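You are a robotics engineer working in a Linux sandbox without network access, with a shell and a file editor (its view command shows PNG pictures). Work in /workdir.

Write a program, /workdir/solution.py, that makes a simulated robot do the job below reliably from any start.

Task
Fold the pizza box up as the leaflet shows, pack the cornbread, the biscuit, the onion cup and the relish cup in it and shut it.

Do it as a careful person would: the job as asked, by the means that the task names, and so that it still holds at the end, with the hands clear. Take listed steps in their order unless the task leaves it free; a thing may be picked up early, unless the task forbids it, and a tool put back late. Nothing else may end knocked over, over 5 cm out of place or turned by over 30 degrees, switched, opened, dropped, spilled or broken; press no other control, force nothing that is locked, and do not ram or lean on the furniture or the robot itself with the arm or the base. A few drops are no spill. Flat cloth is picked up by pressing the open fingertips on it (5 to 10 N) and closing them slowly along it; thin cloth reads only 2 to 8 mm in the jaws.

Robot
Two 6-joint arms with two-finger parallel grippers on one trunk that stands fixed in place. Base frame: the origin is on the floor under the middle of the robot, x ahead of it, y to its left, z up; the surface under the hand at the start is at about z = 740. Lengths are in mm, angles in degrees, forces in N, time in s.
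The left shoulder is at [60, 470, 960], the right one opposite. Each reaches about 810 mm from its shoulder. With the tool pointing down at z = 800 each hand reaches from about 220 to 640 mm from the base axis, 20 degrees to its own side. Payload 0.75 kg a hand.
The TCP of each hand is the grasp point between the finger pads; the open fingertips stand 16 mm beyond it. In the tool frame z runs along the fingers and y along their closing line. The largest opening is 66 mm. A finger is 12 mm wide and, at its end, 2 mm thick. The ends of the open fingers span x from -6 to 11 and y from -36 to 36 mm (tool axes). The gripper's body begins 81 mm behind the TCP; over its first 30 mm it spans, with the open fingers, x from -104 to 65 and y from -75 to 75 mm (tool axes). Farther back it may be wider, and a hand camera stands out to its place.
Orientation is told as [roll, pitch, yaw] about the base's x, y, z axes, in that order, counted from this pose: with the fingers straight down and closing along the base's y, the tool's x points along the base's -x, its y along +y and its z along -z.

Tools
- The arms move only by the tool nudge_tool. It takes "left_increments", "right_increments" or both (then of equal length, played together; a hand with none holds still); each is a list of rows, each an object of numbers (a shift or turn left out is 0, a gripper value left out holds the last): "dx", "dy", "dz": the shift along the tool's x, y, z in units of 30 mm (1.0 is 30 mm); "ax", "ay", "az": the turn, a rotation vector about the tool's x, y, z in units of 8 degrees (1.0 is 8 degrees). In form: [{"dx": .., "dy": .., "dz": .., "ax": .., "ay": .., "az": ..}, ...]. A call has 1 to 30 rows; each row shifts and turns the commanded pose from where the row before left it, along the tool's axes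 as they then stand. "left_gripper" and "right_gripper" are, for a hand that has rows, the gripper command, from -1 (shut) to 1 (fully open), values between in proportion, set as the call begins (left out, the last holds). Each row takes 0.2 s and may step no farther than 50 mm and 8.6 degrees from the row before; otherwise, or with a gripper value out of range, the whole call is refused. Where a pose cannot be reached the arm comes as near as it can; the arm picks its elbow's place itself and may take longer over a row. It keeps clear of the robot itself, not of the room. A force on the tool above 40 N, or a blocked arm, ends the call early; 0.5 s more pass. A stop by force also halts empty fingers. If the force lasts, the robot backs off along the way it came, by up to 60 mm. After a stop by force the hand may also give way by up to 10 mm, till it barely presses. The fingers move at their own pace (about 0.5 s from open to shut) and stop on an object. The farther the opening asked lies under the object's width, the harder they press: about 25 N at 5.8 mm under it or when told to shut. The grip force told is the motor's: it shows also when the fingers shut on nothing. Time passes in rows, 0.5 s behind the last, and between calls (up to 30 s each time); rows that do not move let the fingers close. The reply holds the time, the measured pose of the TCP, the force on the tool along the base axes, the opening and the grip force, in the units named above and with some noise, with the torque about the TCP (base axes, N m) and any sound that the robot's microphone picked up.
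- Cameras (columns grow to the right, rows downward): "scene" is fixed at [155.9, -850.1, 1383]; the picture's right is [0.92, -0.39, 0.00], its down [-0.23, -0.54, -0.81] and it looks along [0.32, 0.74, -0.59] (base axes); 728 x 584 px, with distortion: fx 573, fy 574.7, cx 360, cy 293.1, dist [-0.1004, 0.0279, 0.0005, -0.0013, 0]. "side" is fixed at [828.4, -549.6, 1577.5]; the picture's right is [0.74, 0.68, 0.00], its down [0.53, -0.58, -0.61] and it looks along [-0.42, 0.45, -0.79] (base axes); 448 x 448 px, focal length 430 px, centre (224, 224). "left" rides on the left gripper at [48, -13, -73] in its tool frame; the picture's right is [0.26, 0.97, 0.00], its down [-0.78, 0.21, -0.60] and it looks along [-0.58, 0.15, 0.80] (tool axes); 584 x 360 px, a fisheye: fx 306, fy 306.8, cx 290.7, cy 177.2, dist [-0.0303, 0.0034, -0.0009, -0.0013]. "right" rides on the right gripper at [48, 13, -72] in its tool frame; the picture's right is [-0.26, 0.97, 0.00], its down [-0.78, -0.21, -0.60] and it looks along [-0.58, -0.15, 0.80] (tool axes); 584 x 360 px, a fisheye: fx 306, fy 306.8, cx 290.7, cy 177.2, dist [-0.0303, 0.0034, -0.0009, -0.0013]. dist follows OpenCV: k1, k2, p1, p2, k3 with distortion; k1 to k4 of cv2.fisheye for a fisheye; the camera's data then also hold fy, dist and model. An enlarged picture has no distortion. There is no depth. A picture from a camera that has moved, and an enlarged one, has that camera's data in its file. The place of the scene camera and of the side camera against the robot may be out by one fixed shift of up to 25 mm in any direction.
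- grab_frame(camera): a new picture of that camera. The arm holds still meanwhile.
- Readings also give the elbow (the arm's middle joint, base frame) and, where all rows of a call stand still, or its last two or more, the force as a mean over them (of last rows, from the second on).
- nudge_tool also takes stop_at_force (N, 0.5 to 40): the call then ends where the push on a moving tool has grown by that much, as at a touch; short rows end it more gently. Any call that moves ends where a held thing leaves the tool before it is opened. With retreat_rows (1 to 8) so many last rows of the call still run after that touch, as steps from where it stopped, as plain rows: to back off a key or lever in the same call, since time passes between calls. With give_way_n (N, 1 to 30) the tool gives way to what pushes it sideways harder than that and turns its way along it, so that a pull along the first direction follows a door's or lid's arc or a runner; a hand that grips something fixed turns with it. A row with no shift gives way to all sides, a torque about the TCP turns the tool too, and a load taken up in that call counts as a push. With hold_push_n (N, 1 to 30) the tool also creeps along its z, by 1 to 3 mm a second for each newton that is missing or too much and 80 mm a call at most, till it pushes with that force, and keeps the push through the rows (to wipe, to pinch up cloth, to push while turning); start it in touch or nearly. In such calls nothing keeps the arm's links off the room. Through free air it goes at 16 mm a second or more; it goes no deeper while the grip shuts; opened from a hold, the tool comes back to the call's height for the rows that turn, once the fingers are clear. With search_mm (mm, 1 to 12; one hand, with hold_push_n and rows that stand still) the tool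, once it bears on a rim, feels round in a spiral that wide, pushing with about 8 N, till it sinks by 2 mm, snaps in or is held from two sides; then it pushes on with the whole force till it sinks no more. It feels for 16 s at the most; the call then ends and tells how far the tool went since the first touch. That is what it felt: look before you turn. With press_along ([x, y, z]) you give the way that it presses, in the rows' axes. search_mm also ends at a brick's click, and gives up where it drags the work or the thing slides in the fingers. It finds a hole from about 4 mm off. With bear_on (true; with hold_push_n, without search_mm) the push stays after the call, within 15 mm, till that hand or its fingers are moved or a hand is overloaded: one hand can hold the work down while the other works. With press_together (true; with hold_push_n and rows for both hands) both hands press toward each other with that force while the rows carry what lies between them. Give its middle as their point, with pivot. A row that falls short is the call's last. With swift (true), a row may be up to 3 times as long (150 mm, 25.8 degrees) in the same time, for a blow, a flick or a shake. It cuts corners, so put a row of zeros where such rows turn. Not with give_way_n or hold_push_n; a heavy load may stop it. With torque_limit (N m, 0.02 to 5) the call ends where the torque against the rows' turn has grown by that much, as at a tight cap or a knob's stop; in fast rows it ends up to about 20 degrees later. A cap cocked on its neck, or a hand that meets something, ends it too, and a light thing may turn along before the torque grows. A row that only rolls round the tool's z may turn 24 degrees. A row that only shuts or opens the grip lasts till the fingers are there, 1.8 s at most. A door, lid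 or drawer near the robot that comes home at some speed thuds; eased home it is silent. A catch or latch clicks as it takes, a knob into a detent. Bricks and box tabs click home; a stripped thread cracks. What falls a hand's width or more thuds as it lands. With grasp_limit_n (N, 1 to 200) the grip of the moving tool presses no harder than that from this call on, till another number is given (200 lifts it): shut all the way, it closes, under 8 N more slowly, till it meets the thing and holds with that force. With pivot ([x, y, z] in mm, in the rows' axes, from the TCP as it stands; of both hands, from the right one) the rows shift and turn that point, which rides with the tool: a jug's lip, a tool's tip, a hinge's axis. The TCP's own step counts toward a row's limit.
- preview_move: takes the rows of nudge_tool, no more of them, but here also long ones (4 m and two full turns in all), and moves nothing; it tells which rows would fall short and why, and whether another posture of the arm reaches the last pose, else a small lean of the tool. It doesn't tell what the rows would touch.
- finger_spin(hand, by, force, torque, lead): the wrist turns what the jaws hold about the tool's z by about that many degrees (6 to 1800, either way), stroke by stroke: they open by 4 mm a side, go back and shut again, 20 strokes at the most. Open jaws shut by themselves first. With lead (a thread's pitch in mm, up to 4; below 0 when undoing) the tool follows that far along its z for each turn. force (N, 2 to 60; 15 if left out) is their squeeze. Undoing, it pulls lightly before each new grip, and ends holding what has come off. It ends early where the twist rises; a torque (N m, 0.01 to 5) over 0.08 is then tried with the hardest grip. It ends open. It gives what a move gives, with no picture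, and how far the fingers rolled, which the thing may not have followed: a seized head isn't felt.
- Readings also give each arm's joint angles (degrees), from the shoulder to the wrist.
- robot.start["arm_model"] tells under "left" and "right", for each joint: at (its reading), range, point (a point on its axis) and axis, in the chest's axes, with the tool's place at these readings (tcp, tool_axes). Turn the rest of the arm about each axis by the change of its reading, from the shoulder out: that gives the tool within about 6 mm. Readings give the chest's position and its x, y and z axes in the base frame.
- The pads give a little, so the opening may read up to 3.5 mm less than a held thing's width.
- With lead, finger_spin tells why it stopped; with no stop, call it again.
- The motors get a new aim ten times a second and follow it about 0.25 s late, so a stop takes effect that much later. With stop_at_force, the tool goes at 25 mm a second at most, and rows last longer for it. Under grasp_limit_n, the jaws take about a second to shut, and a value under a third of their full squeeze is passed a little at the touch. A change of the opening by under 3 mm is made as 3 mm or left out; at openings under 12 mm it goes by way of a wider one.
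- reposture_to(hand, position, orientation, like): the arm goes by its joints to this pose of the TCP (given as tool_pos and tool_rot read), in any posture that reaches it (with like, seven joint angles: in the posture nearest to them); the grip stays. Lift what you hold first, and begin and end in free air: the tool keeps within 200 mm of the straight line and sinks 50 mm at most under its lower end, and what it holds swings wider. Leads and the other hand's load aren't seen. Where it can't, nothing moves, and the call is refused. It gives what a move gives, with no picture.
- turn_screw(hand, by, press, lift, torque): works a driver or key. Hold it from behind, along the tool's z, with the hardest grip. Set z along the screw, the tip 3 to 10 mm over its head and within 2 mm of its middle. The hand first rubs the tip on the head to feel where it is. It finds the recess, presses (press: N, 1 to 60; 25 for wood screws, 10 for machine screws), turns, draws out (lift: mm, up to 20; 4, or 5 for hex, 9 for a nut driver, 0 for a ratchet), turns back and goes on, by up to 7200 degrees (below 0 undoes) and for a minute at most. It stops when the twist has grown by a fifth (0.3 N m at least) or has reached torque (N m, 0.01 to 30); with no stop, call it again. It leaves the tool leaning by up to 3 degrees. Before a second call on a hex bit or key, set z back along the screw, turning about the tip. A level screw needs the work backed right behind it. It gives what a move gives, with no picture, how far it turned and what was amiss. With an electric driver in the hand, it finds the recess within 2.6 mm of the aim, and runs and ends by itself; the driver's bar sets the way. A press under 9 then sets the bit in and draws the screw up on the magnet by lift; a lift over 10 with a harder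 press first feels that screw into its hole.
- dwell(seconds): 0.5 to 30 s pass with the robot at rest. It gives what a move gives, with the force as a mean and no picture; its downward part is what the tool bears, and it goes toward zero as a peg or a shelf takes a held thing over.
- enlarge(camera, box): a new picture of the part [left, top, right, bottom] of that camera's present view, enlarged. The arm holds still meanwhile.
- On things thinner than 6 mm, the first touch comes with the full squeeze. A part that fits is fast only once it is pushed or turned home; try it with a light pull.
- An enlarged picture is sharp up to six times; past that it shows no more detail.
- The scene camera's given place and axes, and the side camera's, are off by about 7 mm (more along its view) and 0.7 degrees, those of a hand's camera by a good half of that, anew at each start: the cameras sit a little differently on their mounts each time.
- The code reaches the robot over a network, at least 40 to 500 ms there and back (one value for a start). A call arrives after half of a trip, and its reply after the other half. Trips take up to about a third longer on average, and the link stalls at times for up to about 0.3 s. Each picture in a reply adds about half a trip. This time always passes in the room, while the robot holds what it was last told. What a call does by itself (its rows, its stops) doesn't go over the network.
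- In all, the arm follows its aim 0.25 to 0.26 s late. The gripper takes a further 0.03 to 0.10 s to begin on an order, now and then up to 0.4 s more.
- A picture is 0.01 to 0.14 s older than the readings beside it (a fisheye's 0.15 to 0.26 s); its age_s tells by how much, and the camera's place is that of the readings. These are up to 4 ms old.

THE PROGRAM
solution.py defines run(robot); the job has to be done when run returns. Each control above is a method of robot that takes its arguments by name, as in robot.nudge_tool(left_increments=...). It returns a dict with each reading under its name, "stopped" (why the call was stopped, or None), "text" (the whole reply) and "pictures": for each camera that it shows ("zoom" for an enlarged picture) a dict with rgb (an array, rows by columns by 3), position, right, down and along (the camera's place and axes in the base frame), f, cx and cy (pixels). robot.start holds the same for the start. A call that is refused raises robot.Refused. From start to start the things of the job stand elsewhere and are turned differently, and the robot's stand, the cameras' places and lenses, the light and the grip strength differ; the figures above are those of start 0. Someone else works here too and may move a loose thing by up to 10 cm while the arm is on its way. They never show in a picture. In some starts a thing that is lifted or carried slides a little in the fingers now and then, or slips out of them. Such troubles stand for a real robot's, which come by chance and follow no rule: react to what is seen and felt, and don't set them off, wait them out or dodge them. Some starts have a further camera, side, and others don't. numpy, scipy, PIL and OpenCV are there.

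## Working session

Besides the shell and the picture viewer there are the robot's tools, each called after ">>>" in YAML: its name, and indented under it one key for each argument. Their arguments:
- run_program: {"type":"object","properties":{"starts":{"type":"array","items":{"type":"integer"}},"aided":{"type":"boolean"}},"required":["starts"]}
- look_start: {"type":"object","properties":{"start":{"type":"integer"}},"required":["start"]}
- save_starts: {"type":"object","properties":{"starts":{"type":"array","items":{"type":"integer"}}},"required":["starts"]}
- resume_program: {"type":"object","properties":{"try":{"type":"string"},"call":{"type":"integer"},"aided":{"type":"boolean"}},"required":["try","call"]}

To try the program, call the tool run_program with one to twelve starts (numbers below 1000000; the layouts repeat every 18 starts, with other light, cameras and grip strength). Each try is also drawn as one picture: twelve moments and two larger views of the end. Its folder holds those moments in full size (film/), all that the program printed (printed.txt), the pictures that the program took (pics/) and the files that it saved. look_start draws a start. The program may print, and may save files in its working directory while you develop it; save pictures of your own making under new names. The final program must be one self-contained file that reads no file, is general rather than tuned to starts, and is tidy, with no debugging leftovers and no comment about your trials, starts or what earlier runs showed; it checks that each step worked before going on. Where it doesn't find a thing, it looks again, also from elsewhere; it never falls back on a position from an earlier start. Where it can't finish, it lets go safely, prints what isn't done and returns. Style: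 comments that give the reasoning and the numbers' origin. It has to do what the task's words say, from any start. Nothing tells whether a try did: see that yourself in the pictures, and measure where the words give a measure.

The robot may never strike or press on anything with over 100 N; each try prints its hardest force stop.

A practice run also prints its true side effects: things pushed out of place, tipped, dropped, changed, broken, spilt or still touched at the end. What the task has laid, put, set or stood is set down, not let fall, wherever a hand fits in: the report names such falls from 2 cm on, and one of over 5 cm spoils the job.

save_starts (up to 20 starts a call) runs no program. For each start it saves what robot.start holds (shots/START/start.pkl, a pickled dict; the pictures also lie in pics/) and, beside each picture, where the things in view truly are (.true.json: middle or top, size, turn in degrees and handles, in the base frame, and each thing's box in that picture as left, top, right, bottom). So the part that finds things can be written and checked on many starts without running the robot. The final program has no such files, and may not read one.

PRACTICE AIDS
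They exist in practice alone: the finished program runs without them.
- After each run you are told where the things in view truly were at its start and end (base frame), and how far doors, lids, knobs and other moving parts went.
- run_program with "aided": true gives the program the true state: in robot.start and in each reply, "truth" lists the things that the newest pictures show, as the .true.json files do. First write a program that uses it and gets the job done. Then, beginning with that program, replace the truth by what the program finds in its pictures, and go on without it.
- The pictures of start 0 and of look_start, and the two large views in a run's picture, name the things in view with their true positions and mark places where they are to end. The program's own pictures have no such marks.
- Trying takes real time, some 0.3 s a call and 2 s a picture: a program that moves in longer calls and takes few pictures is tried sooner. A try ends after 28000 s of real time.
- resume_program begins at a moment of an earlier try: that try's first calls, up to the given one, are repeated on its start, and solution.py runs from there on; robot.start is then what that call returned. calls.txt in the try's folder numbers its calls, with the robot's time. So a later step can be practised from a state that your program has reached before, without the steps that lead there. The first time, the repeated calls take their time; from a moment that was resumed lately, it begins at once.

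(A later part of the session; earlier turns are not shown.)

```bash
cd /workdir && cat src/c_vision.py
```

```text
# --------------------------------------------------------------- box model

# The blank as measured in enlarged pictures.  Box axes: the origin lies under
# the middle of the base, x points away from the robot, y toward the front wall.
CARD, BOARD = 3.0, 12.0  # thickness of the card, and of the board that it lies on
HALF_WIDTH, HALF_LENGTH = 91.5, 96.5  # base, crease to crease
WALL, WALL_TOP, LID, WING_HINGE = 53.3, 6.6, 182.0, 86.3
NEAR, FAR, FRONT, BACK = -1, 1, 1, -1
SIDE_NAME = {NEAR: "near", FAR: "far"}
END_NAME = {FRONT: "front", BACK: "back"}
FRONT_CREASES = ("front wall", "wall top", "inner wall")
LID_FLAPS = ("near wing", "far wing", "lid flap")

Panel = namedtuple("Panel", "name parent hinge outward outline")


def blank_panels():
    def symmetric(*half):
        return list(half) + [(-x, y) for x, y in half[::-1]]

    panels = [
        Panel("base", None, ZERO, X, symmetric((91.5, -96.7), (91.5, 96.5))),
        Panel("front wall", "base", 96.5 * Y, Y, symmetric((93, 96.5), (93, 149.6))),
        Panel("wall top", "front wall", 149.6 * Y, Y, symmetric((90, 149.6), (90, 156.2))),
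        Panel("inner wall", "wall top", 156.2 * Y, Y, symmetric(
            (89.5, 156.2), (86, 208), (69, 208), (65, 210.5), (37, 210.5), (33, 208))),
        Panel("back wall", "base", -96.7 * Y, -Y, symmetric((93, -150), (93, -96.7))),
        Panel("lid", "back wall", -150 * Y, -Y, symmetric((86.5, -332), (86.5, -150))),
        Panel("lid flap", "lid", -332 * Y, -Y, symmetric((70.5, -378), (83, -332)))]
    for s, side in SIDE_NAME.items():
        def mirrored(points, e=1):
            return [(s * x, e * y) for x, y in points][::s * e]

        panels.append(Panel(side + " side", "base", s * HALF_WIDTH * X, s * X, mirrored(
            [(91.5, -93.5), (145, -93.5), (145, 93.5), (91.5, 93.5)])))
        panels.append(Panel(side + " wing", "lid", s * WING_HINGE * X, s * X, mirrored(
            [(86.5, -328), (133.2, -309), (133.2, -204), (124, -187), (115, -173), (105, -163),
             (98, -158), (86.5, -156)])))
        for e, end in END_NAME.items():
            panels.append(Panel(f"{side} {end} ear", side + " side", e * 93 * Y, e * Y, mirrored(
                [(94, 93.5), (143.5, 93.5), (143.5, 133), (133, 153), (94, 153)], e)))
    return panels


PANELS = blank_panels()
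PANEL_INDEX = {panel.name: k for k, panel in enumerate(PANELS)}


def draw_blank():
    """Points every 5 mm round each panel (panel, place, way), and a map of which
    panel lies where on the blank, in half millimetres from (-200, -400)."""
    owner, places, ways = [], [], []
    chart = np.full((1400, 800), -1, np.int16)
    for k, panel in enumerate(PANELS):
        corners = np.array([(x, y, CARD / 2) for x, y in panel.outline])
        cv2.fillPoly(chart, [np.int32(np.round(2 * (corners[:, :2] + (200, 400))))], k)
        for a, b in zip(corners, np.roll(corners, -1, 0)):
            count = int(norm(b - a) / 5)
            for i in range(count):
                owner.append(k)
                places.append(a + (b - a) * (i + 0.5) / count)
                ways.append(unit(b - a))
    return np.array(owner), np.array(places), np.array(ways), chart


EDGE_OWNER, EDGE_PLACE, EDGE_WAY, BLANK_CHART = draw_blank()


class Box:
    """The box's place (3 numbers), its roll, pitch and yaw, and each crease's angle."""
    SIZE = 5 + len(PANELS)

    def __init__(self, values):
        self.values = np.array(values, float)

    def __getitem__(self, crease):
        return self.values[5 + PANEL_INDEX[crease]]

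    def __setitem__(self, crease, angle):
        self.values[5 + PANEL_INDEX[crease]] = angle

    @property
    def origin(self):
        return self.values[:3]

    @property
    def axes(self):
        return turn(UP, self.values[5]) @ turn(Y, self.values[4]) @ turn(X, self.values[3])

    def at(self, *point):
        return self.origin + self.axes @ vec(*point)

    def aim(self, point, axes, spot=TIP, force=ZERO):
        """An aim that is given in box axes."""
        return Aim(self.at(*point), self.axes @ axes, spot, self.axes @ vec(*force))

    def placed(self):
        """For each panel the turn and shift that take the flat blank to where it is."""
        turns, shifts = [self.axes], [self.origin]
        for panel in PANELS[1:]:
            k, hinge = PANEL_INDEX[panel.parent], panel.hinge + UP * CARD / 2
            fold = turn((panel.outward[1], -panel.outward[0], 0), self[panel.name])
            turns.append(turns[k] @ fold)
            shifts.append(shifts[k] + turns[k] @ (hinge - fold @ hinge))
        return np.array(turns), np.array(shifts)

    def points(self, owner, flat):
        turns, shifts = self.placed()
        return np.einsum("nij,nj->ni", turns[owner], flat) + shifts[owner]

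    def first_hit(self, eye, targets):
        """Distance to the first panel on each line of sight, and that panel's index."""
        rays, hits = unit(targets - eye), []
        for k, (axes, shift) in enumerate(zip(*self.placed())):
            start, ways = (eye - shift) @ axes, rays @ axes
            reach = (CARD / 2 - start[2]) / (ways[:, 2] + 1e-12)
            cell = np.clip(2 * (start[:2] + ways[:, :2] * reach[:, None] + (200, 400)) + 0.5,
                           0, (799, 1399)).astype(int)
            hit = (BLANK_CHART[cell[:, 1], cell[:, 0]] == k) & (reach > 0)
            hits.append(np.where(hit, reach, np.inf))
        return np.min(hits, 0), np.argmin(hits, 0)


# ------------------------------------------------------------------ seeing

# The contour of the box as one camera sees it: for each point its panel, its place
# on the blank and in the room, the way out of the card, and whether it is part of
# the outline (True) or has more card behind it.
Contour = namedtuple("Contour", "owner flat points outward outline")


def sample(image, pixels):
    """The image's values at rows of pixels."""
    pixels = np.float32(pixels)
    return cv2.remap(image, pixels, None, cv2.INTER_LINEAR) if pixels.size else pixels[..., 0]


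class View:
    """A fresh picture with its camera."""

    def __init__(self, rig, camera):
        rig.call("grab_frame", camera=camera)
        self.camera, self.picture = camera, rig.reply["pictures"][camera]
        self.place = vec(*self.picture["position"])
        self.axes = np.array([self.picture[k] for k in ("right", "down", "along")], float).T
        self.arm, self.jitter = rig.arms.get(camera), np.zeros(7)
        if self.arm:
            tcp, axes = self.arm.read_pose()
            self.joints = self.arm.read_joints()
            self.place, self.axes = axes.T @ (self.place - tcp), axes.T @ self.axes
        self.hulls = [hull for arm in rig.arms.values()
                      for hull in arm.hulls()[:2 if arm is self.arm else None]]
        rgb = cv2.GaussianBlur(np.float32(self.picture["rgb"]), (0, 0), 0.8) + 10
        self.shade = np.log(rgb.mean(-1))
        # Card is redder than the board, or, where it glares white, brighter.
        self.kraft = np.log(rgb[..., 0]) - 0.7 * np.log(rgb[..., 2])

    def corrected(self, error, jitter):
        """The camera's true place and axes, given the errors of its mount (6 numbers)
        and its arm (12 more), and this one picture's own."""
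        place, tilt = self.place + error[:3], turn(error[3:6])
        axes = tilt @ self.axes
        if self.arm:  # tilted about the fingertips, which thus keep their place in the picture
            tcp, tool = forward(self.camera,
                                self.joints + self.arm.joint_error(self.joints, error[6:]))
            place, axes = tcp + tool @ (TIP + tilt @ (place - TIP)), tool @ axes
        return place + jitter[:3], turn(jitter[3:6]) @ axes

    def settle(self, pose):
        """Take this pose for the camera, and mask what the robot covers in the picture."""
        self.pose = pose
        clear = np.zeros(self.shade.shape, np.uint8)
        clear[4:-4, 4:-4] = 1
        for hull in self.hulls:
            share = np.linspace(0, 0.5, 5)[:, None, None, None]  # a fisheye bends straight edges
            points = (hull * share + hull[:, None] * (1 - share)).reshape(-1, 3)
            points = points[unit(points - pose[0]) @ pose[1][:, 2] > 0.25]
            if len(points) > 2:
                cv2.fillConvexPoly(clear, cv2.convexHull(np.int32(self.project(points))), 0)
        self.clear = np.float32(clear)

    def project(self, points, pose=None):
        place, axes = pose or self.pose
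        x, y, z = np.moveaxis((points - place) @ axes, -1, 0)
        lens, off_axis = self.picture, np.hypot(x, y) + 1e-9
        k = lens.get("dist")
        if lens.get("model") == "fisheye":
            angle = np.minimum(np.arctan2(off_axis, z), 1.45)
            scale = angle * np.polyval([k[3], k[2], k[1], k[0], 1], angle ** 2) / off_axis
            x, y = x * scale, y * scale
        else:
            z = np.maximum(z, off_axis / 2)  # keeps what is far out of view, out of view
            x, y = x / z, y / z
            if k is not None:
                r2 = x * x + y * y
                scale = np.polyval([k[4], k[1], k[0], 1], r2)
                x, y = (x * scale + 2 * k[2] * x * y + k[3] * (r2 + 2 * x * x),
                        y * scale + 2 * k[3] * x * y + k[2] * (r2 + 2 * y * y))
        return np.stack([lens["f"] * x + lens["cx"],
                         lens.get("fy", lens["f"]) * y + lens["cy"]], -1)

    def contour(self, box):
        eye, (turns, _) = self.pose[0], box.placed()
        points = box.points(EDGE_OWNER, EDGE_PLACE)
        along = np.einsum("nij,nj->ni", turns[EDGE_OWNER], EDGE_WAY)
        normal = turns[EDGE_OWNER, :, 2]
        across = np.cross(along, unit(points - eye))
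        outward = unit(across) * np.sign(dot(across, np.cross(along, normal)))[:, None]
        # Of a cut edge's two rims, the contour is the one farther out in the picture.
        rim = np.sign(dot(outward, normal))[:, None] * CARD / 2
        points = points + rim * normal
        distance = norm(points - eye)
        beyond, behind = box.first_hit(eye, points + 2.5 * outward)
        hidden = np.minimum(beyond, box.first_hit(eye, points - 2.5 * outward)[0] + 8) < distance - 6
        facing = np.abs(dot(unit(points - eye), normal)) + 0.01
        runs_on = ((beyond < distance + np.maximum(12, 6 / facing))
                   & (np.abs(dot(turns[behind, :, 2], normal)) > cos(25)))
        keep = (~hidden & ~runs_on & (norm(across) > 0.25)
                & (sample(self.clear, self.project(points[None]))[0] > 0.99))
        return Contour(EDGE_OWNER[keep], (EDGE_PLACE + rim * UP)[keep], points[keep],
                       outward[keep], np.isinf(beyond[keep]))

    def edges(self, contour, reach):
        """The picture's edge for each contour point, sought within about `reach` mm.

        Gives its pixel, its normal, how far off it lies and how clear it is (0 to 1)."""
        pixels = self.project(contour.points)
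        normal = self.project(contour.points + contour.outward) - pixels
        radius = np.clip(reach * norm(normal), 1.5, 40)[:, None]
        normal = unit(normal)
        span = int(2 * radius.max(initial=1)) + 4
        offsets = np.arange(-span, span + 1.0)
        line = pixels[:, None] + normal[:, None] * offsets[:, None]
        kraft, shade, clear = (sample(m, line) for m in (self.kraft, self.shade, self.clear))
        # Against the board, kraft falls by about 0.5; between panels only the shade changes.
        fall, change = kraft[:, :-2] - kraft[:, 2:], np.abs(shade[:, :-2] - shade[:, 2:])
        slope = np.where(contour.outline[:, None], fall / 0.2 + change / 1.2, change / 0.25)
        before, here, after, offsets = slope[:, :-2], slope[:, 1:-1], slope[:, 2:], offsets[2:-2]
        strength = np.tanh(here) * (here > np.maximum(before, after)) * (clear[:, 4:] > 0.99)
        best = (np.arange(len(pixels)),
                np.argmax(strength * np.exp(-0.5 * (offsets / radius) ** 2), 1))
        off = offsets[best[1]] + np.clip(
            (after - before)[best] / (4 * here - 2 * before - 2 * after + 1e-6)[best], -0.5, 0.5)
        clarity = np.clip(strength[best] - 0.1, 0, 1) * (np.abs(off) < 2 * radius[:, 0])
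        return pixels + normal * off[:, None], normal, off / radius[:, 0], clarity

    def contrast(self, contour, moves, margin):
        """How card-like it is just inside the outline and how unlike just outside,
        summed, for each of several (turn, shifts) of the whole contour."""
        points, out = contour.points[contour.outline][::3], contour.outward[contour.outline][::3]
        scores = []
        for axes, shifts in moves:
            pair = [self.project((points + side * margin * out) @ axes.T + shifts[:, None])
                    for side in (-1, 1)]
            step = np.clip(sample(self.kraft, pair[0]) - sample(self.kraft, pair[1]), -0.4, 0.4)
            scores.append((step * sample(self.clear, pair[0]) * sample(self.clear, pair[1])).sum(1))
        return np.array(scores) / 0.4


# How far things may be from what is told (one standard deviation, mm and degrees).
FIXED_MOUNT = vec(15, 15, 15, 0.8, 0.8, 0.8)
HAND_MOUNT = vec(0.6, 0.6, 0.8, 0.4, 0.4, 0.4)  # once the fingertips have been found
ARM_MISREADING = vec(1, 0.7, 0.7, 3, 3, 3, 0, 0.06, 0.08, 0.3, 0.3, 0)
# What no calibration explains in a single picture: its pose, and blur's
# widening of the card (pixels).
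JITTER = {True: vec(0.4, 0.4, 0.4, 0.08, 0.08, 0.08, 0.5),
          False: vec(0.3, 0.3, 0.3, 0.01, 0.01, 0.01, 0.5)}


class Eyes:
    """Fits the box model, and at first the cameras' and arms' errors, to pictures."""

    def __init__(self, rig):
        self.rig = rig
        self.errors = {camera: np.zeros(6) for camera in rig.fixed_cameras}
        self.errors.update({hand: np.zeros(18) for hand in rig.arms})

    def view(self, camera):
        view = View(self.rig, camera)
        view.settle(view.corrected(self.errors[camera], np.zeros(6)))
        return view

    def find_fingertips(self, views):
        """Learn how a hand's camera is shifted on its mount from where the dark, open
        fingers show in the mean of its pictures."""
        view, shade = views[0], np.mean([view.shade for view in views], 0)
        # A tip is 10 wide; the finger widens by 0.325 a side and thickens by 0.445 per mm.
        rims = [(rim, out) for s in (-1, 1) for k in np.linspace(0.5, 9.5, 7) for rim, out in (
            ((k - 2.6, s * 33.5, 16), -s * Y),
            ((-2.6 - 0.325 * k, s * (33.5 + 0.096 * k), 16 - k), -s * Y),
            ((7.5 + 0.325 * k, s * (35.2 + 0.445 * k), 16 - k), X))]
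        points, out = np.array(rims).swapaxes(0, 1)
        best = ZERO
        for pitch, count in ((2, 10), (0.7, 6), (0.2, 6)):
            shifts = best + pitch * (np.indices([2 * count + 1] * 3).reshape(3, -1).T - count)
            pose = view.place + shifts[:, None], view.axes
            inside, outside = (sample(shade, view.project(points + side * (pitch + 0.2) * out, pose))
                               for side in (-1, 1))
            best = shifts[(np.exp(outside) - np.exp(inside)).sum(1).argmax()]
        self.errors[view.camera] = np.r_[best, np.zeros(15)]

    def find_board_edge(self, views, box):
        """The dark board's near edge against the wooden table, as x = slope * y + x0."""
        lines = np.array([(slope, x0) for slope in np.arange(-0.1, 0.1, 0.004)
                          for x0 in np.arange(190.0, box.origin[0] - 20)])
        ys = box.origin[1] + np.arange(-300.0, 250, 25)
        xs, score = lines[:, :1] * ys + lines[:, 1:], 0
        for view in views:
            # From before the board its side shows too, down to the table.
            zs = box.origin[2] - BOARD * (view.pose[0][0] < xs)
            table, board = (view.project(np.stack([xs + d, ys + 0 * xs, zs], -1)) for d in (-2, 2))
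            step = np.clip(sample(view.kraft, table) - sample(view.kraft, board), -0.6, 0.6)
            score += (step * sample(view.clear, table) * sample(view.clear, board)).sum(1)
        return lines[score.argmax()]

    def search(self, views, box, reach, yaw_reach, pitch):
        """The box, slid and turned on a grid to where its outline stands out best."""
        grid = np.arange(-reach, reach + 1.0, pitch)
        shifts = np.array([(x, y, 0) for x in grid for y in grid])
        yaws = np.arange(-yaw_reach, yaw_reach + 0.1, pitch / 3)
        moves = [(turn(UP, a), box.origin - turn(UP, a) @ box.origin + shifts) for a in yaws]
        scores = sum(view.contrast(view.contour(box), moves, pitch) for view in views)
        i, j = np.unravel_index(scores.argmax(), scores.shape)
        found = Box(box.values)
        found.values[[0, 1, 2, 5]] += np.r_[shifts[j], yaws[i]]
        return found, scores.max()

    def agreement(self, views, box, reach=1.5):
        """For each panel, how much of its contour lies on edges, and how much is in view."""
        met, seen = np.zeros((2, len(PANELS)))
        for view in views:
            contour = view.contour(box)
            _, _, off, clarity = view.edges(contour, reach)
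            np.add.at(met, contour.owner, np.minimum(1, 3 * clarity) * np.exp(-0.5 * off ** 2))
            np.add.at(seen, contour.owner, 1)
        return met, seen

    def scan(self, views, box, crease):
        """The box with this crease at the angle where most of the contour meets edges."""
        def merit(trial):
            met, seen = self.agreement(views, trial, 2.5)
            return met.sum() - 0.5 * seen.sum() - abs(trial[crease] - box[crease]) / 30

        trials = [Box(box.values) for _ in range(30)]
        for k, trial in enumerate(trials):
            trial[crease] = 4 * k
        return max([box] + trials, key=merit)

    def fit(self, views, box, doubt, reaches, calibrate=False):
        """Draw the model's contours onto the pictures' edges, seeking ever nearer.

        `doubt` is the standard deviation of each of the box's values beforehand; the
        fitted box comes back with what is left of it."""
        parts = {"box": (box.values, doubt)}
        for camera, error in self.errors.items():
            spread = np.r_[HAND_MOUNT, ARM_MISREADING] if camera in SHOULDER else FIXED_MOUNT
            parts[camera] = error, spread * calibrate
        parts.update({view: (np.zeros(7), JITTER[bool(view.arm)]) for view in views})
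        prior, spread = (np.concatenate(column) for column in zip(*parts.values()))
        slots = dict(zip(parts, np.split(np.arange(len(prior)),
                                         np.cumsum([len(p) for p, _ in parts.values()]))))
        x, free = prior.copy(), np.flatnonzero(spread)
        for view in views:
            x[slots[view]] = view.jitter

        def pose(view, x):
            return view.corrected(x[slots[view.camera]], x[slots[view]])

        for reach in reaches:
            slopes, misses, weights, scales = [], [], [], []
            for view in views:
                view.settle(pose(view, x))
                contour = view.contour(Box(x[slots["box"]]))
                pixels, normal, _, clarity = view.edges(contour, reach)

                def miss(x):
                    points = Box(x[slots["box"]]).points(contour.owner, contour.flat)
                    return (dot(view.project(points, pose(view, x)) - pixels, normal)
                            + x[slots[view][6]] * contour.outline)

                misses.append(miss(x))
                slope = np.zeros((len(pixels), len(x)))
                for k in np.r_[slots["box"], slots[view.camera], slots[view]]:
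                    if spread[k]:
                        slope[:, k] = (miss(x + 0.01 * (np.arange(len(x)) == k)) - misses[-1]) / 0.01
                slopes.append(slope[:, free] * spread[free])
                # Edges between panels are too many to tell apart from afar.
                weights.append(clarity * (contour.outline | (reach <= 4)))
                size = norm(view.project(contour.points + contour.outward)
                            - view.project(contour.points))
                scales.append(np.maximum(0.7, 0.4 * reach * size))
            slope, miss, weight, scale = map(np.concatenate, (slopes, misses, weights, scales))
            start = now = (x - prior)[free] / spread[free]
            for _ in range(6):  # reweighting (Cauchy) sheds the edges of other things
                left = miss + slope @ (now - start)
                pull = slope.T * weight / (scale ** 2 + left ** 2)
                firmness = pull @ slope + np.eye(len(free))
                now = now - np.linalg.solve(firmness, pull @ left + now)
            x[free] = prior[free] + now * spread[free]
        for view in views:
            view.jitter = x[slots[view]]
            view.settle(pose(view, x))
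        if calibrate:
            self.errors = {camera: x[slots[camera]] for camera in self.errors}
        spread[free] *= np.sqrt(np.diag(np.linalg.inv(firmness)))
        return Box(x[slots["box"]]), Box(spread[slots["box"]])
```

```bash
cd /workdir && cat src/f_fold.py; cat dev/wrap.py dev/mk.py dev/calls.py dev/off.py
```

```text
# ------------------------------------------------------------------ folding

# A crease springs back to 0.5 of the angle that it was bent to, or to 0.59 of it
# when it has been held there for some 7 s.  So each fold is bent well past upright.
KEPT, SETTING_TIME = 0.59, 7
MID = CARD / 2  # the creases' axes lie in the middle of the card


def on_side(s, y, angle, radius):
    """Point of a side wall that stands at this angle, in box axes."""
    return vec(s * (HALF_WIDTH + radius * cos(angle)), y, MID + radius * sin(angle))


def on_inner_wall(x, front, top, inner, radius, off=0):
    """Point of the inner wall, or `off` it, for the three front creases' angles."""
    links = ((WALL, front), (WALL_TOP, front + top), (radius, front + top + inner),
             (off, front + top + inner - 90))
    return vec(x, HALF_LENGTH, MID) + sum(size * vec(0, cos(a), sin(a)) for size, a in links)


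class Tray(Bench):
    """Folds the lower half of the box."""

    def hold_down(self, arm, point, axes, force, opening=OPEN):
        aim = self.box.aim(point, axes)
        arm.travel(raised(aim, 85), opening)
        arm.move(raised(aim, 6), step=12)
        arm.move(aim, step=2)
        arm.press(-UP * force)

    def edge_x(self, y):
        return np.polyval(self.board_edge, y)

    def slide_blank(self, x, y):
        """Slide the blank under the fingertips, which hold it a little better than the
        board does: it follows them for four fifths of the way.  To turn it takes two hands."""
        box, goal = self.box, Box(self.box.values)
        goal.values[[0, 1, 5]] = x, y, 0
        holds = {self.right: ((-10, -120, CARD + 1), turn(Y, -10) @ DOWN)}
        helping = (-10, 175, CARD + 1), self.left.radial(box.at(-10, 175, 0), 30)
        if abs(box.values[5]) > 2.5 and self.left.reaches(box.aim(*helping)):
            holds[self.left] = helping
        for arm, hold in holds.items():
            self.hold_down(arm, *hold, 10)
        way = goal.values - box.values
        shares = steps(0, 1.25, 2 + int(norm(way[:2]) / 5 + abs(way[5])))
        self.rig.play({arm: [Box(box.values + way * k).aim(*hold, TIP, -UP * 10) for k in shares]
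                       for arm, hold in holds.items()})
        self.box = goal

    def roll(self):
        """Start both side creases.  Flat card offers no grip but where it overhangs: the
        left hand hooks that edge and rolls the blank up about the pinned far side, then
        pinches the near side and keeps it upright while it lays the base down again."""
        left, right, box, y = self.left, self.right, self.box, 65
        hook = finger(ACROSS["left"], -X)

        def reach(point, spot, ramp, wish):
            """The fingers' ramp under the card is as steep as the robot's platform allows."""
            for slope in np.arange(ramp, -12, -1):
                aim = left.lean(box.aim(point, turn(Y, -slope) @ ACROSS["left"], spot),
                                box.axes @ turn(Y, -slope) @ X, wish)
                if left.clears_platform(aim):
                    break
            return aim

        def edge(angle):
            # The near side lags: it bends by a sixth of the roll under the load.
            seated = min(1, angle / 25)
            point = vec(HALF_WIDTH, y, MID) + sum(size * vec(-cos(a), 0, sin(a)) for size, a in (
                (2 * HALF_WIDTH, angle), (43.5 - 12 * seated, 1.18 * angle),
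                (8.5 - 7 * seated, 1.18 * angle - 90)))
            return reach(point, hook, np.interp(angle, (4, 12), (13, 25)), -18 - angle / 8)

        self.hold_down(right, (102, -50, CARD + 1), turn(Y, 10) @ DOWN, 18)
        beside = reach((-152, y, -5), hook, 13, -18)
        left.travel(raised(beside, 65))
        left.move(beside, step=10)
        left.move(reach((-135, y, -6), hook, 13, -18), step=5)
        left.move(*map(edge, np.r_[1:6, 6:55:2]), step=10)
        left.close_onto_finger()
        self.check_grip(left, "the near side")
        self.rig.wait(2)
        right.press(ZERO)
        right.shift(box.axes @ vec(33, 0, 46), step=8)
        right.shift(vec(-5, -100, 80))
        left.move(reach((-HALF_WIDTH, y, 38), TIP, 0, -20), step=12)
        self.rig.wait(2)
        left.move(reach((-113, y, 32), TIP, 25, -20), step=8)
        left.jaws(OPEN)
        left.shift(vec(0, 40, 88))
        box["near side"], box["far side"], box["back wall"] = 46, 26, 8
        box.origin[1] += 8

    def check_grip(self, arm, what, layers=1):
        """One layer of card reads 2 mm in the jaws, the doubled front wall 8.4 mm."""
        least, most = (1, 7) if layers == 1 else (5, 13)
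        for _ in range(4):
            if least < arm.opening < most:
                return
            self.rig.wait(1)
        raise StepFailed(f"the {arm.name} hand does not hold {what}")

    def flatten_back(self):
        """A back wall that has risen in the roll would be in the way of the ears."""
        self.hold_down(self.right, (0, -143, CARD + 1), ACROSS["right"], 8)
        self.rig.wait(3)
        self.box["back wall"] = self.box["lid"] = 0

    def raise_side(self, s):
        """Push a side upright with one pad, then pinch it and bend it on by the wrist."""
        left, right, box, name = self.left, self.right, self.box, SIDE_NAME[s] + " side"
        pad = finger(ACROSS["right"], s * X, back=22)

        def at(angle, radius=31, spot=TIP):
            axes = turn(Y, s * (90 - max(angle, 80))) @ turn(X, 3 if s == FAR else 14)
            return box.aim(on_side(s, -62, angle, radius), axes @ ACROSS["right"], spot)

        astride = at(max(box[name], 26), WALL, pad)
        astride = astride._replace(point=astride.point + box.axes @ X * s * 17)
        right.travel(raised(astride, 70), OPEN)
        self.hold_down(left, (-10 * s, 70, CARD + 1), left.radial(box.at(0, 70, 0), 38), 18)
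        right.move(astride, step=8)
        right.move(*(at(a, WALL, pad) for a in np.linspace(max(box[name], 26), 93, 12)), step=6)
        right.close_onto_finger(at(90, spot=finger(ACROSS["right"], s * X)))
        self.check_grip(right, "the " + name)
        left.lift(30)
        left.move(left.aim._replace(point=box.at(-20, 130, 100)))
        right.move(*map(at, range(95, 141, 5)))  # at 140 the ears meet the end walls
        self.rig.wait(3)
        right.move(*map(at, range(134, 79, -6)))
        right.jaws(50)
        box[name] = 79

    def fold_ear(self, s, e):
        """Pinch an ear from above and swing it in by a roll of the wrist."""
        left, right, box = self.left, self.right, self.box
        name, most = f"{SIDE_NAME[s]} {END_NAME[e]} ear", 145 if e == FRONT else 150

        def at(angle):
            # The ear of a side that still leans out has to be lifted over the card.
            way = vec(-s * sin(angle), e * cos(angle), 0)
            hinge = vec(s * 94, e * 93, 30 + 5 * min(1, angle / 7) + 2 * sin(angle))
            return box.aim(hinge + 42 * way, tool_axes(-UP, np.cross(UP, -s * way)))

        # The left hand holds the front flap down, out of the right hand's swing.
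        if (s, e) == (FAR, FRONT):
            self.hold_down(left, (-45, 185, CARD + 1), left.radial(box.at(-45, 185, 0), 30), 16)
        else:
            self.hold_down(left, (66, 194, CARD + 1), turn(UP, -72) @ turn(Y, -37) @ DOWN, 22, 34)
        first = max(box[name], 0)
        right.travel(raised(at(first), 55), 40)
        right.move(at(first), step=10)
        right.jaws(0)
        self.check_grip(right, "the " + name)
        right.move(*map(at, steps(first, most, 22)))
        self.rig.wait(3)
        right.move(*map(at, steps(most, 85, 10)))
        right.jaws(30)
        box[name] = 84

    def take_front_flap(self):
        """Lift the box by its near side, so that the left hand gets round the flat front
        flap, and set it down where that hand reaches it best."""
        left, right, box = self.left, self.right, self.box
        grip, axes = on_side(NEAR, 15, 80, 31), turn(Y, -10) @ ACROSS["right"]
        laid = Box(box.values)
        laid.values[[0, 1, 5]] = max(385, self.edge_x(-250) + 65), -120, 0

        def carried(base, share):
            tilt, pivot = turn(X, 14 * share) @ turn(Y, -3 * share), -HALF_LENGTH * Y
            return base.aim(pivot + tilt @ (grip - pivot) + UP * 20 * share, tilt @ axes)

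        def flap(share):
            point = vec(0, 180, 78) * share + on_inner_wall(0, 28, 10.5, 10.5, 30) * (1 - share)
            return laid.aim(point, turn(X, -41 - 19 * share) @ DOWN)

        right.travel(raised(carried(box, 0), 70), 40)
        right.move(carried(box, 0), step=10)
        right.jaws(0)
        self.check_grip(right, "the near side")
        try:
            right.move(carried(box, 1), carried(laid, 1), step=8)
            self.box = laid
            left.travel(laid.aim((0, 250, 115), turn(X, -60) @ DOWN), OPEN)
            left.move(flap(1), step=8)
            left.jaws(0)
            self.check_grip(left, "the front flap")
            self.rig.play({right: [carried(laid, k) for k in steps(1, 0, 10)],
                           left: [flap(k) for k in steps(1, 0, 10)]})
        finally:
            right.move(carried(self.box, 0), step=8)
        right.jaws(40)
        laid["front wall"], laid["wall top"], laid["inner wall"] = 24, 11, 11

    def hold_base(self):
        self.hold_down(self.right, (15, -42, 7), turn(X, 28) @ ACROSS["right"], 24, 44)

    def crease_front(self):
        """Break in the front wall's crease and the first crease of its top."""
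        self.take_front_flap()
        self.stand_back(self.right)
        self.look(hands=["right"])
        self.hold_base()

        def bend(*stages):
            """Each stage: the front wall's angle, the bend at its top, and a push down
            the wall, which makes the first of the top's two creases take that bend."""
            def at(front, top, push):
                tilt = 90 - front - top
                axes = turn(X, -tilt) @ turn(Y, -np.interp(tilt, (0, 30), (23, 0))) @ DOWN
                return self.box.aim(on_inner_wall(0, front, top / 2, top / 2, 30), axes, TIP,
                                    -push * vec(0, cos(front), sin(front)))

            for start, end in zip(stages, stages[1:]):
                self.rig.play({self.left: [at(*stage) for stage in steps(start, end, 6)]})

        bend((28, 21, 0), (35, 14, 0), (60, 14, 0), (84, 14, 4), (76, 26, 13), (62, 43, 13),
             (45, 65, 13), (20, 95, 10))
        self.rig.wait(3)
        bend((20, 95, 10), (25, 75, 0), (45, 52, 0), (38, 52, 0))
        self.left.jaws(30)
        self.left.lift(50)
        self.box["front wall"], self.box["wall top"], self.box["inner wall"] = 30, 53, 1

    def roll_inner_wall(self):
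        """Tip the inner wall over the ears with one finger, pinch it against the front
        wall and press its tabs into the slots."""
        left, box = self.left, self.box

        def at(front, over, tilt, push_y, push_z, opening, off=2.5):
            axes = turn(X, -tilt) @ turn(Y, -np.interp(tilt, (0, 25), (29, 0))) @ DOWN
            top = min(over, 85)
            return box.aim(on_inner_wall(-48, front, top, over - top, 43, off), axes,
                           finger(DOWN, -Y, max(opening, 9)), (0, push_y, push_z))

        def advance(start, *stages):
            for *end, opening, count in stages:
                self.rig.play({left: [at(*stage, opening) for stage in steps(start, end, count)]},
                              {left: opening})
                start = end
            return start

        self.hold_base()
        stage = box["front wall"], box["wall top"] + box["inner wall"], 32, 0, 0
        left.travel(raised(at(*stage, 58, off=15), 40), 58)
        left.move(at(*stage, 58, off=15), step=10)
        stage = advance(stage, (82, 80, 5, -3, -1, 58, 20), (81, 102, 0, 2, -7, 58, 8),
                        (78, 122, 0, 3, -8, 58, 8))
        # The wall now rides on the ears; a steady push draws the sides in till it sinks.
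        self.wait_until(lambda: left.where(left.aim.spot)[2] < box.origin[2] + 48, 100,
                        "the inner wall sticks on the ears")
        advance(stage, (85, 140, 0, 3, -7, 48, 8), (89, 152, 0, 2, -5, 36, 6),
                (90, 165, 0, 0, -4, 22, 6), (90, 180, 0, 0, -4, 0, 4))
        self.wait_until(lambda: left.opening < 10, 40, "the inner wall does not close")
        self.check_grip(left, "both walls", layers=2)
        # The tabs stand on the base.  Dragging the wall down catches them in the slots.
        left.move(at(90, 180, 0, 13, -13, 9))
        self.rig.play({left: [at(90, 180, 0, 13, -13, w) for w in (12, 16, 20, 20)]}, {left: 20})
        self.rig.wait(3)
        left.move(at(90, 180, 0, 16, -18, 20))
        self.rig.wait(3)
        left.press(ZERO)
        left.jaws(50)
        left.move(box.aim((-78, 95, 90), turn(Y, -29) @ DOWN))
        box["front wall"], box["wall top"], box["inner wall"] = 90, 90, 90
        for side in SIDE_NAME.values():
            box[side + " side"] = box[side + " front ear"] = 89
        self.press_tabs_home()

    def press_tabs_home(self):
        """Press on the wall's top with the flanks of both fingers till the tabs click."""
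        left = self.left
        flank = self.box.aim((0, 91, 60), turn(X, -40) @ ACROSS["left"], vec(11.5, 0, 2))
        left.travel(raised(flank, 40), OPEN)
        left.move(flank, step=4)
        for force in (8, 14, 19, 24, 28):
            left.press(-UP * force)
            self.rig.wait(4)

    def wait_until(self, ready, seconds, trouble):
        for _ in range(seconds // 4):
            self.rig.wait(4)
            if ready():
                return
        raise StepFailed(trouble)

# ======== DEV WRAPPER
import pickle as _pk, traceback as _tb, time as _tm
np.set_printoptions(precision=1,suppress=True,linewidth=220)
_LOG=dict(pics=[],states={},looks=[],calls=[]);_N=[0];_T={}
_TN={'near side':'right side','far side':'left side','near front ear':'right front ear','far front ear':'left front ear','near back ear':'right back ear','far back ear':'left back ear','near wing':'right lid wing','far wing':'left lid wing'}
_ab=lambda n:{'far wing':'fwg'}.get(n,''.join(w[0] for w in n.split()))
_call=Rig.call
def _c(self,control,**a):
    t=_tm.time();_call(self,control,**a);k=a.get('camera',control);_T[k]=_T.get(k,0)+_tm.time()-t;_N[0]+=1;r=self.reply
    lite={k:v for k,v in r.items() if k!='pictures'}
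    if control=='grab_frame':
        c=a['camera'];_LOG['pics'].append(dict(lite,n=_N[0],camera=c,pictures={c:{k:v for k,v in r['pictures'][c].items() if k!='rgb'}}))
    else:
        lite.pop('truth',0);_LOG['calls'].append(dict(lite,n=_N[0],aims={h:tuple(m.aim) for h,m in self.arms.items()},at={h:m.where(m.aim.spot) for h,m in self.arms.items()},moved=[h for h in self.arms if h+'_increments' in a],line=[(f.name,f.lineno) for f in _tb.extract_stack() if hasattr(Job,f.name)],truth=r.get('truth'),box=None if _JOB.box is None else _JOB.box.values.copy()))
    ex=[l for l in r['text'].split('\n') if l.startswith('heard') or 'out of reach' in l]
    if r['stopped'] or ex: print('  !!',_N[0],(r['stopped'] or '')[:110],ex)
Rig.call=_c
def _truth(pics):
    T={t['name'].replace('pizza box ',''):t for p in pics for t in p.get('truth') or []}
    return T,{p.name:T[_TN.get(p.name,p.name)]['now'] for p in PANELS[1:] if _TN.get(p.name,p.name) in T}
_M=[0];_match=Job.match
def _m(self,*a):
    _M[0]=_match(self,*a);return _M[0]
Job.match=_m
if hasattr(Job,'look'):
    _look=Job.look
    def _l(self,*a,**k):
        i=len(_LOG['pics']);e=dict(n=_N[0],before=self.box.values.copy(),args=a,kw=k,first=i,errors=dict(self.eyes.errors),by=_tb.extract_stack()[-2].name);_LOG['looks'].append(e)
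        try: return _look(self,*a,**k)
        finally:
            e.update(last=len(_LOG['pics']),after=self.box.values.copy());T,A=_truth(_LOG['pics'][i:]);t=T.get('pizza box',{});b=self.box
            print(_N[0],'m%.2f'%_M[0],b.values[[0,1,5]],t.get('centre',[])[:2],t.get('yaw',0)%360-180,' '.join(f"{_ab(p.name)}={b[p.name]:.0f}"+(f"/{A[p.name]:.0f}" if abs(A.get(p.name,b[p.name])-b[p.name])>1.5 else '') for p in PANELS[1:] if p.name in a or abs(A.get(p.name,b[p.name])-b[p.name])>6))
    Job.look=_l
def _save(j):
    return _pk.dumps(dict(errors=j.eyes.errors,box=None if j.box is None else j.box.values,arms={h:(tuple(a.aim),a.sent,a.lead,a.misreading) for h,a in j.rig.arms.items()},rest={k:v for k,v in vars(j).items() if k not in('rig','left','right','eyes','box')}))
def _load(j,s):
    s=_pk.loads(s);j.eyes.errors=s['errors'];j.box=None if s['box'] is None else Box(s['box']);vars(j).update(s['rest'])
    for h,(aim,*r) in s['arms'].items(): a=j.rig.arms[h];a.aim=Aim(*aim);a.sent,a.lead,a.misreading=r
def run(robot):
    global _JOB
    robot.start.setdefault('pictures',{});_JOB=j=Job(robot);go=_FROM is None;t0=_tm.time()
    if _STATE: _load(j,bytes.fromhex(_STATE));_N[0]=_CALL;j.rig.fixed_cameras=[c for c in j.eyes.errors if c not in SHOULDER]
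    if _NOSIDE: j.rig.fixed_cameras=['scene']
    try:
        for step in j.plan():
            name=step.name
            go=go or _FROM in name
            if not go: continue
            _LOG['states'][name]=(_N[0],_save(j));print('==',name,_N[0],'t%.0f'%j.rig.reply['clock'],'real%.0f'%(_tm.time()-t0))
            if _TO and _TO in name: break
            j.do(step)
        else: print('== ALL DONE',_N[0],'real%.0f'%(_tm.time()-t0))
    except Exception as e:
        print('FAILED',_N[0],repr(e) if isinstance(e,StepFailed) else _tb.format_exc(),[(f.name,f.lineno) for f in _tb.extract_tb(e.__traceback__)][1:])
        for c in j.eyes.errors: j.rig.call('grab_frame',camera=c)
    print({k:round(v) for k,v in _T.items()},'cpu',round(_tm.process_time()))
    _LOG['states']['end']=(_N[0],_save(j));_pk.dump(_LOG,open('log.pkl','wb'));print('\n'*3000)
"""python3 dev/mk.py [run=053_start0] [from=stage] [to=stage] [noside=1] [final=1] [extra=file]"""
import sys,glob,pickle
o=dict(a.split('=') for a in sys.argv[1:])
s=''.join(open(f).read() for f in sorted(glob.glob('/workdir/src/*.py')))
if 'final' not in o:
    st='';call=0
    if 'run' in o:
        L=pickle.load(open(glob.glob(f"/workdir/runs/{o['run']}*/log.pkl")[0],'rb'))
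        call,st=[v for k,v in L['states'].items() if o.get('state',o['from']) in k][0];st=st.hex();print('resume at call',call)
    s+='\nTRIES=%s\n'%o.get('tries',3)
    if 'extra' in o: s+=open(o['extra']).read()
    s+=open('/workdir/dev/wrap.py').read()+f"_FROM,_TO,_CALL,_NOSIDE={o.get('from')!r},{o.get('to')!r},{call},{'noside' in o}\n_STATE={st!r}\n"
open('/workdir/solution.py','w').write(s)
"""python3 dev/calls.py run first last [panel abbreviations]"""
exec(open('/workdir/dev/off.py').read())
L=pickle.load(open(glob.glob(f'/workdir/runs/{sys.argv[1]}/log.pkl')[0],'rb'))
S={'right side':'ns','left side':'fs','right front ear':'nfe','left front ear':'ffe','right back ear':'nbe','left back ear':'fbe','front wall':'fw','wall top':'wt','inner wall':'iw','back wall':'bw','lid':'l','right lid wing':'nw','left lid wing':'fwg','lid flap':'lf'}
for c in L['calls']:
    if int(sys.argv[2])<=c['n']<=int(sys.argv[3]):
        T={t['name'].replace('pizza box ',''):t for t in c.get('truth') or []};b=Box(c['box']);t=T.get('pizza box',{})
        o=f"{c['n']} {[l for l in c['line']][-1][0]} {np.int32(t.get('centre',[]))} t{t.get('tilt','')} "+' '.join(f"{S[k]}={v['now']:.0f}" for k,v in T.items() if S.get(k) in sys.argv[4:])
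        for h in c['moved']: o+=f" |{h[0]} {np.int32(np.round((c['at'][h]-b.origin)@b.axes))} lag{np.int32(np.round(c['at'][h]-c['aims'][h][0]))} F{np.int32(c[h+'_contact_force'])} o{c[h+'_opening']:.0f}"
        print(' '.join(o.split()))
"""offline helpers"""
import sys,glob,pickle,json,os,time
sys.path.insert(0,'/workdir/dev')
for f in sorted(glob.glob('/workdir/src/*.py')): exec(compile(open(f).read(),f,'exec'))
from tile import tile
np.set_printoptions(precision=1,suppress=True,linewidth=200)
class Still:
    def __init__(s,start): s.start=start
    def grab_frame(s,camera): return s.start
def truth(n):
    T={}
    for f in glob.glob(f'/workdir/shots/{n}/pics/*.true.json'):
        for t in json.load(open(f))['things']: T[t['name']]=t
    return T
def overlay(v,box,z=2,crop=True):
    im=cv2.resize(np.uint8(v.picture['rgb'][...,::-1]*(.6+.4*v.clear[...,None])),None,fx=z,fy=z,interpolation=cv2.INTER_CUBIC)
    c=v.contour(box);P=(v.project(c.points)+.5)*z-.5
    for p,o in zip(P,c.outline): cv2.circle(im,tuple(np.int32(p*16)),24,(0,255,0) if o else (255,0,255),-1,cv2.LINE_AA,4)
    if crop and len(P)>5:
        m=(P.min(0)+P.max(0))/2;h=max(np.ptp(P[:,0])/2,np.ptp(P[:,1])/1.4)+25
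        im=cv2.getRectSubPix(im,(int(2*h),int(1.4*h)),tuple(map(float,m)))
    return im
def load(run):
    d=sorted(glob.glob(f'/workdir/runs/{run}'))[0];L=pickle.load(open(d+'/log.pkl','rb'))
    fs=sorted(f for f in glob.glob(d+'/pics/*.png') if '/000_' not in f);fs.sort(key=lambda f:int(os.path.basename(f).split('_')[0]))
    fs=fs[len(fs)-len(L['pics']):]
    for p,f in zip(L['pics'],fs):
        assert p['camera'] in f,(f,p['camera']);p['file']=f
    return L
def mkview(p,eyes):
    c=p['camera']
    if 'rgb' not in p['pictures'][c]: p['pictures'][c]['rgb']=cv2.imread(p['file'])[...,::-1]
    eyes.rig.robot.start=p;eyes.rig.reply=p
    for h,a in eyes.rig.arms.items(): a.misreading=eyes.errors[h][6:]
    v=eyes.view(c);v.log=p;return v
def mkeyes(L,errors=None):
    p=dict(L['pics'][0]);p['pictures']={q['camera']:0 for q in L['pics']}
    e=Eyes(Rig(Still(p)))
    if errors: e.errors=errors
    return e
```

```bash
cd /workdir && python3 dev/calls.py 058_start1 440 475 bw l nbe fbe
```

```text
440 look [380 -54 753] t0 l=-1
445 clamp [380 -54 753] t0 nbe=85 fbe=74 bw=1 |l [-36 93 83] lag[-1 0 -2] F[-5 10 0] o50
446 clamp [380 -54 753] t0 nbe=85 fbe=74 bw=1 |l [-26 93 20] lag[-1 0 -2] F[-6 9 2] o50
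447 clamp [380 -55 754] t0 nbe=85 fbe=74 bw=1 |l [-26 92 20] lag[-1 -1 -2] F[-5 8 2] o8
448 crease_back [381 -56 754] t0 nbe=85 l=-2 |r [ 31 -373 129] lag[-1 0 0] F[0 0 2] o66
449 crease_back [381 -56 754] t0 l=-2 nbe=85 |r [ 31 -373 84] lag[-1 -1 0] F[-5 3 3] o66
450 crease_back [379 -44 791] t23 l=-2 nbe=85 |l [-26 105 19] lag[-1 3 -3] F[ 4 -7 5] o8
451 crease_back [379 -43 791] t23 l=-2 |r [ 30 -266 59] lag[-2 -1 0] F[ 2 -1 2] o66
452 crease_back [378 -51 755] t1 l=12 |l [-27 96 19] lag[-2 3 -3] F[-6 11 13] o8
453 push_lid [379 -52 756] t1 l=42 |r [ 32 -224 129] lag[ 0 -4 -1] F[ 5 -2 -7] o66
454 push_lid [379 -52 755] t1 l=89 fbe=76 |r [ 36 -107 178] lag[ 4 -6 -1] F[-4 -4 -2] o66
455 push_lid [379 -52 754] t0 l=86 fbe=149 |r [ 40 -44 166] lag[ 8 -6 0] F[-6 -6 1] o66
456 crease_back [379 -52 754] t0 l=86 fbe=149
457 push_lid [379 -52 753] t0 l=76 fbe=89 |r [ 32 -103 178] lag[ 0 -2 -1] F[ 8 4 -2] o66
458 push_lid [380 -52 753] t0 l=43 |r [ 33 -237 149] lag[ 1 -1 0] F[-7 1 2] o66
459 push_lid [380 -52 753] t0 l=43 |r [ 31 -293 98] lag[-1 -1 0] F[-5 2 3] o66
460 crease_back [380 -52 753] t0 l=43 nbe=90 fbe=89 |r [ 31 -361 113] lag[-1 -1 -1] F[-2 1 -5] o66
461 crease_back [380 -53 754] t0 l=43 nbe=90 |l [-26 95 19] lag[-1 2 -3] F[-5 10 1] o8
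462 crease_back [380 -53 753] t0 l=43 nbe=90 fbe=89 |l [-25 94 20] lag[ 0 1 -2] F[-4 9 1] o50
463 stand_back [380 -53 753] t0 nbe=90 fbe=89 bw=16 |r [ -5 -402 240] lag[ 1 -2 0] F[ 6 -2 3] o66
464 stand_back [380 -53 753] t0 nbe=90 fbe=89 bw=16 |l [-28 92 106] lag[-3 -1 -4] F[ 0 0 -4] o50
465 stand_back [380 -53 753] t0 l=43 |l [-11 239 237] lag[-1 -1 -3] F[ 7 -7 0] o66
466 look [380 -53 753] t0 l=43
471 shut_lid [380 -53 753] t0 nbe=90 fbe=89 l=43 bw=16 |l [-11 121 77] lag[-1 1 -3] F[ 2 -2 3] o66
472 shut_lid [380 -53 753] t0 nbe=90 fbe=89 bw=16 l=43 |l [-10 109 42] lag[ 0 1 -3] F[-5 5 3] o66
473 shut_lid [380 -53 753] t0 nbe=90 fbe=89 bw=16 l=43 |l [-10 99 42] lag[ 0 1 -3] F[-6 7 2] o66
474 shut_lid [380 -53 753] t0 l=43 nbe=90 fbe=89 |r [ 30 -360 114] lag[-2 0 0] F[2 0 2] o66
475 shut_lid [380 -53 753] t0 l=43 nbe=90 |r [ 30 -293 97] lag[-2 -1 -1] F[ 2 -1 3] o66
```

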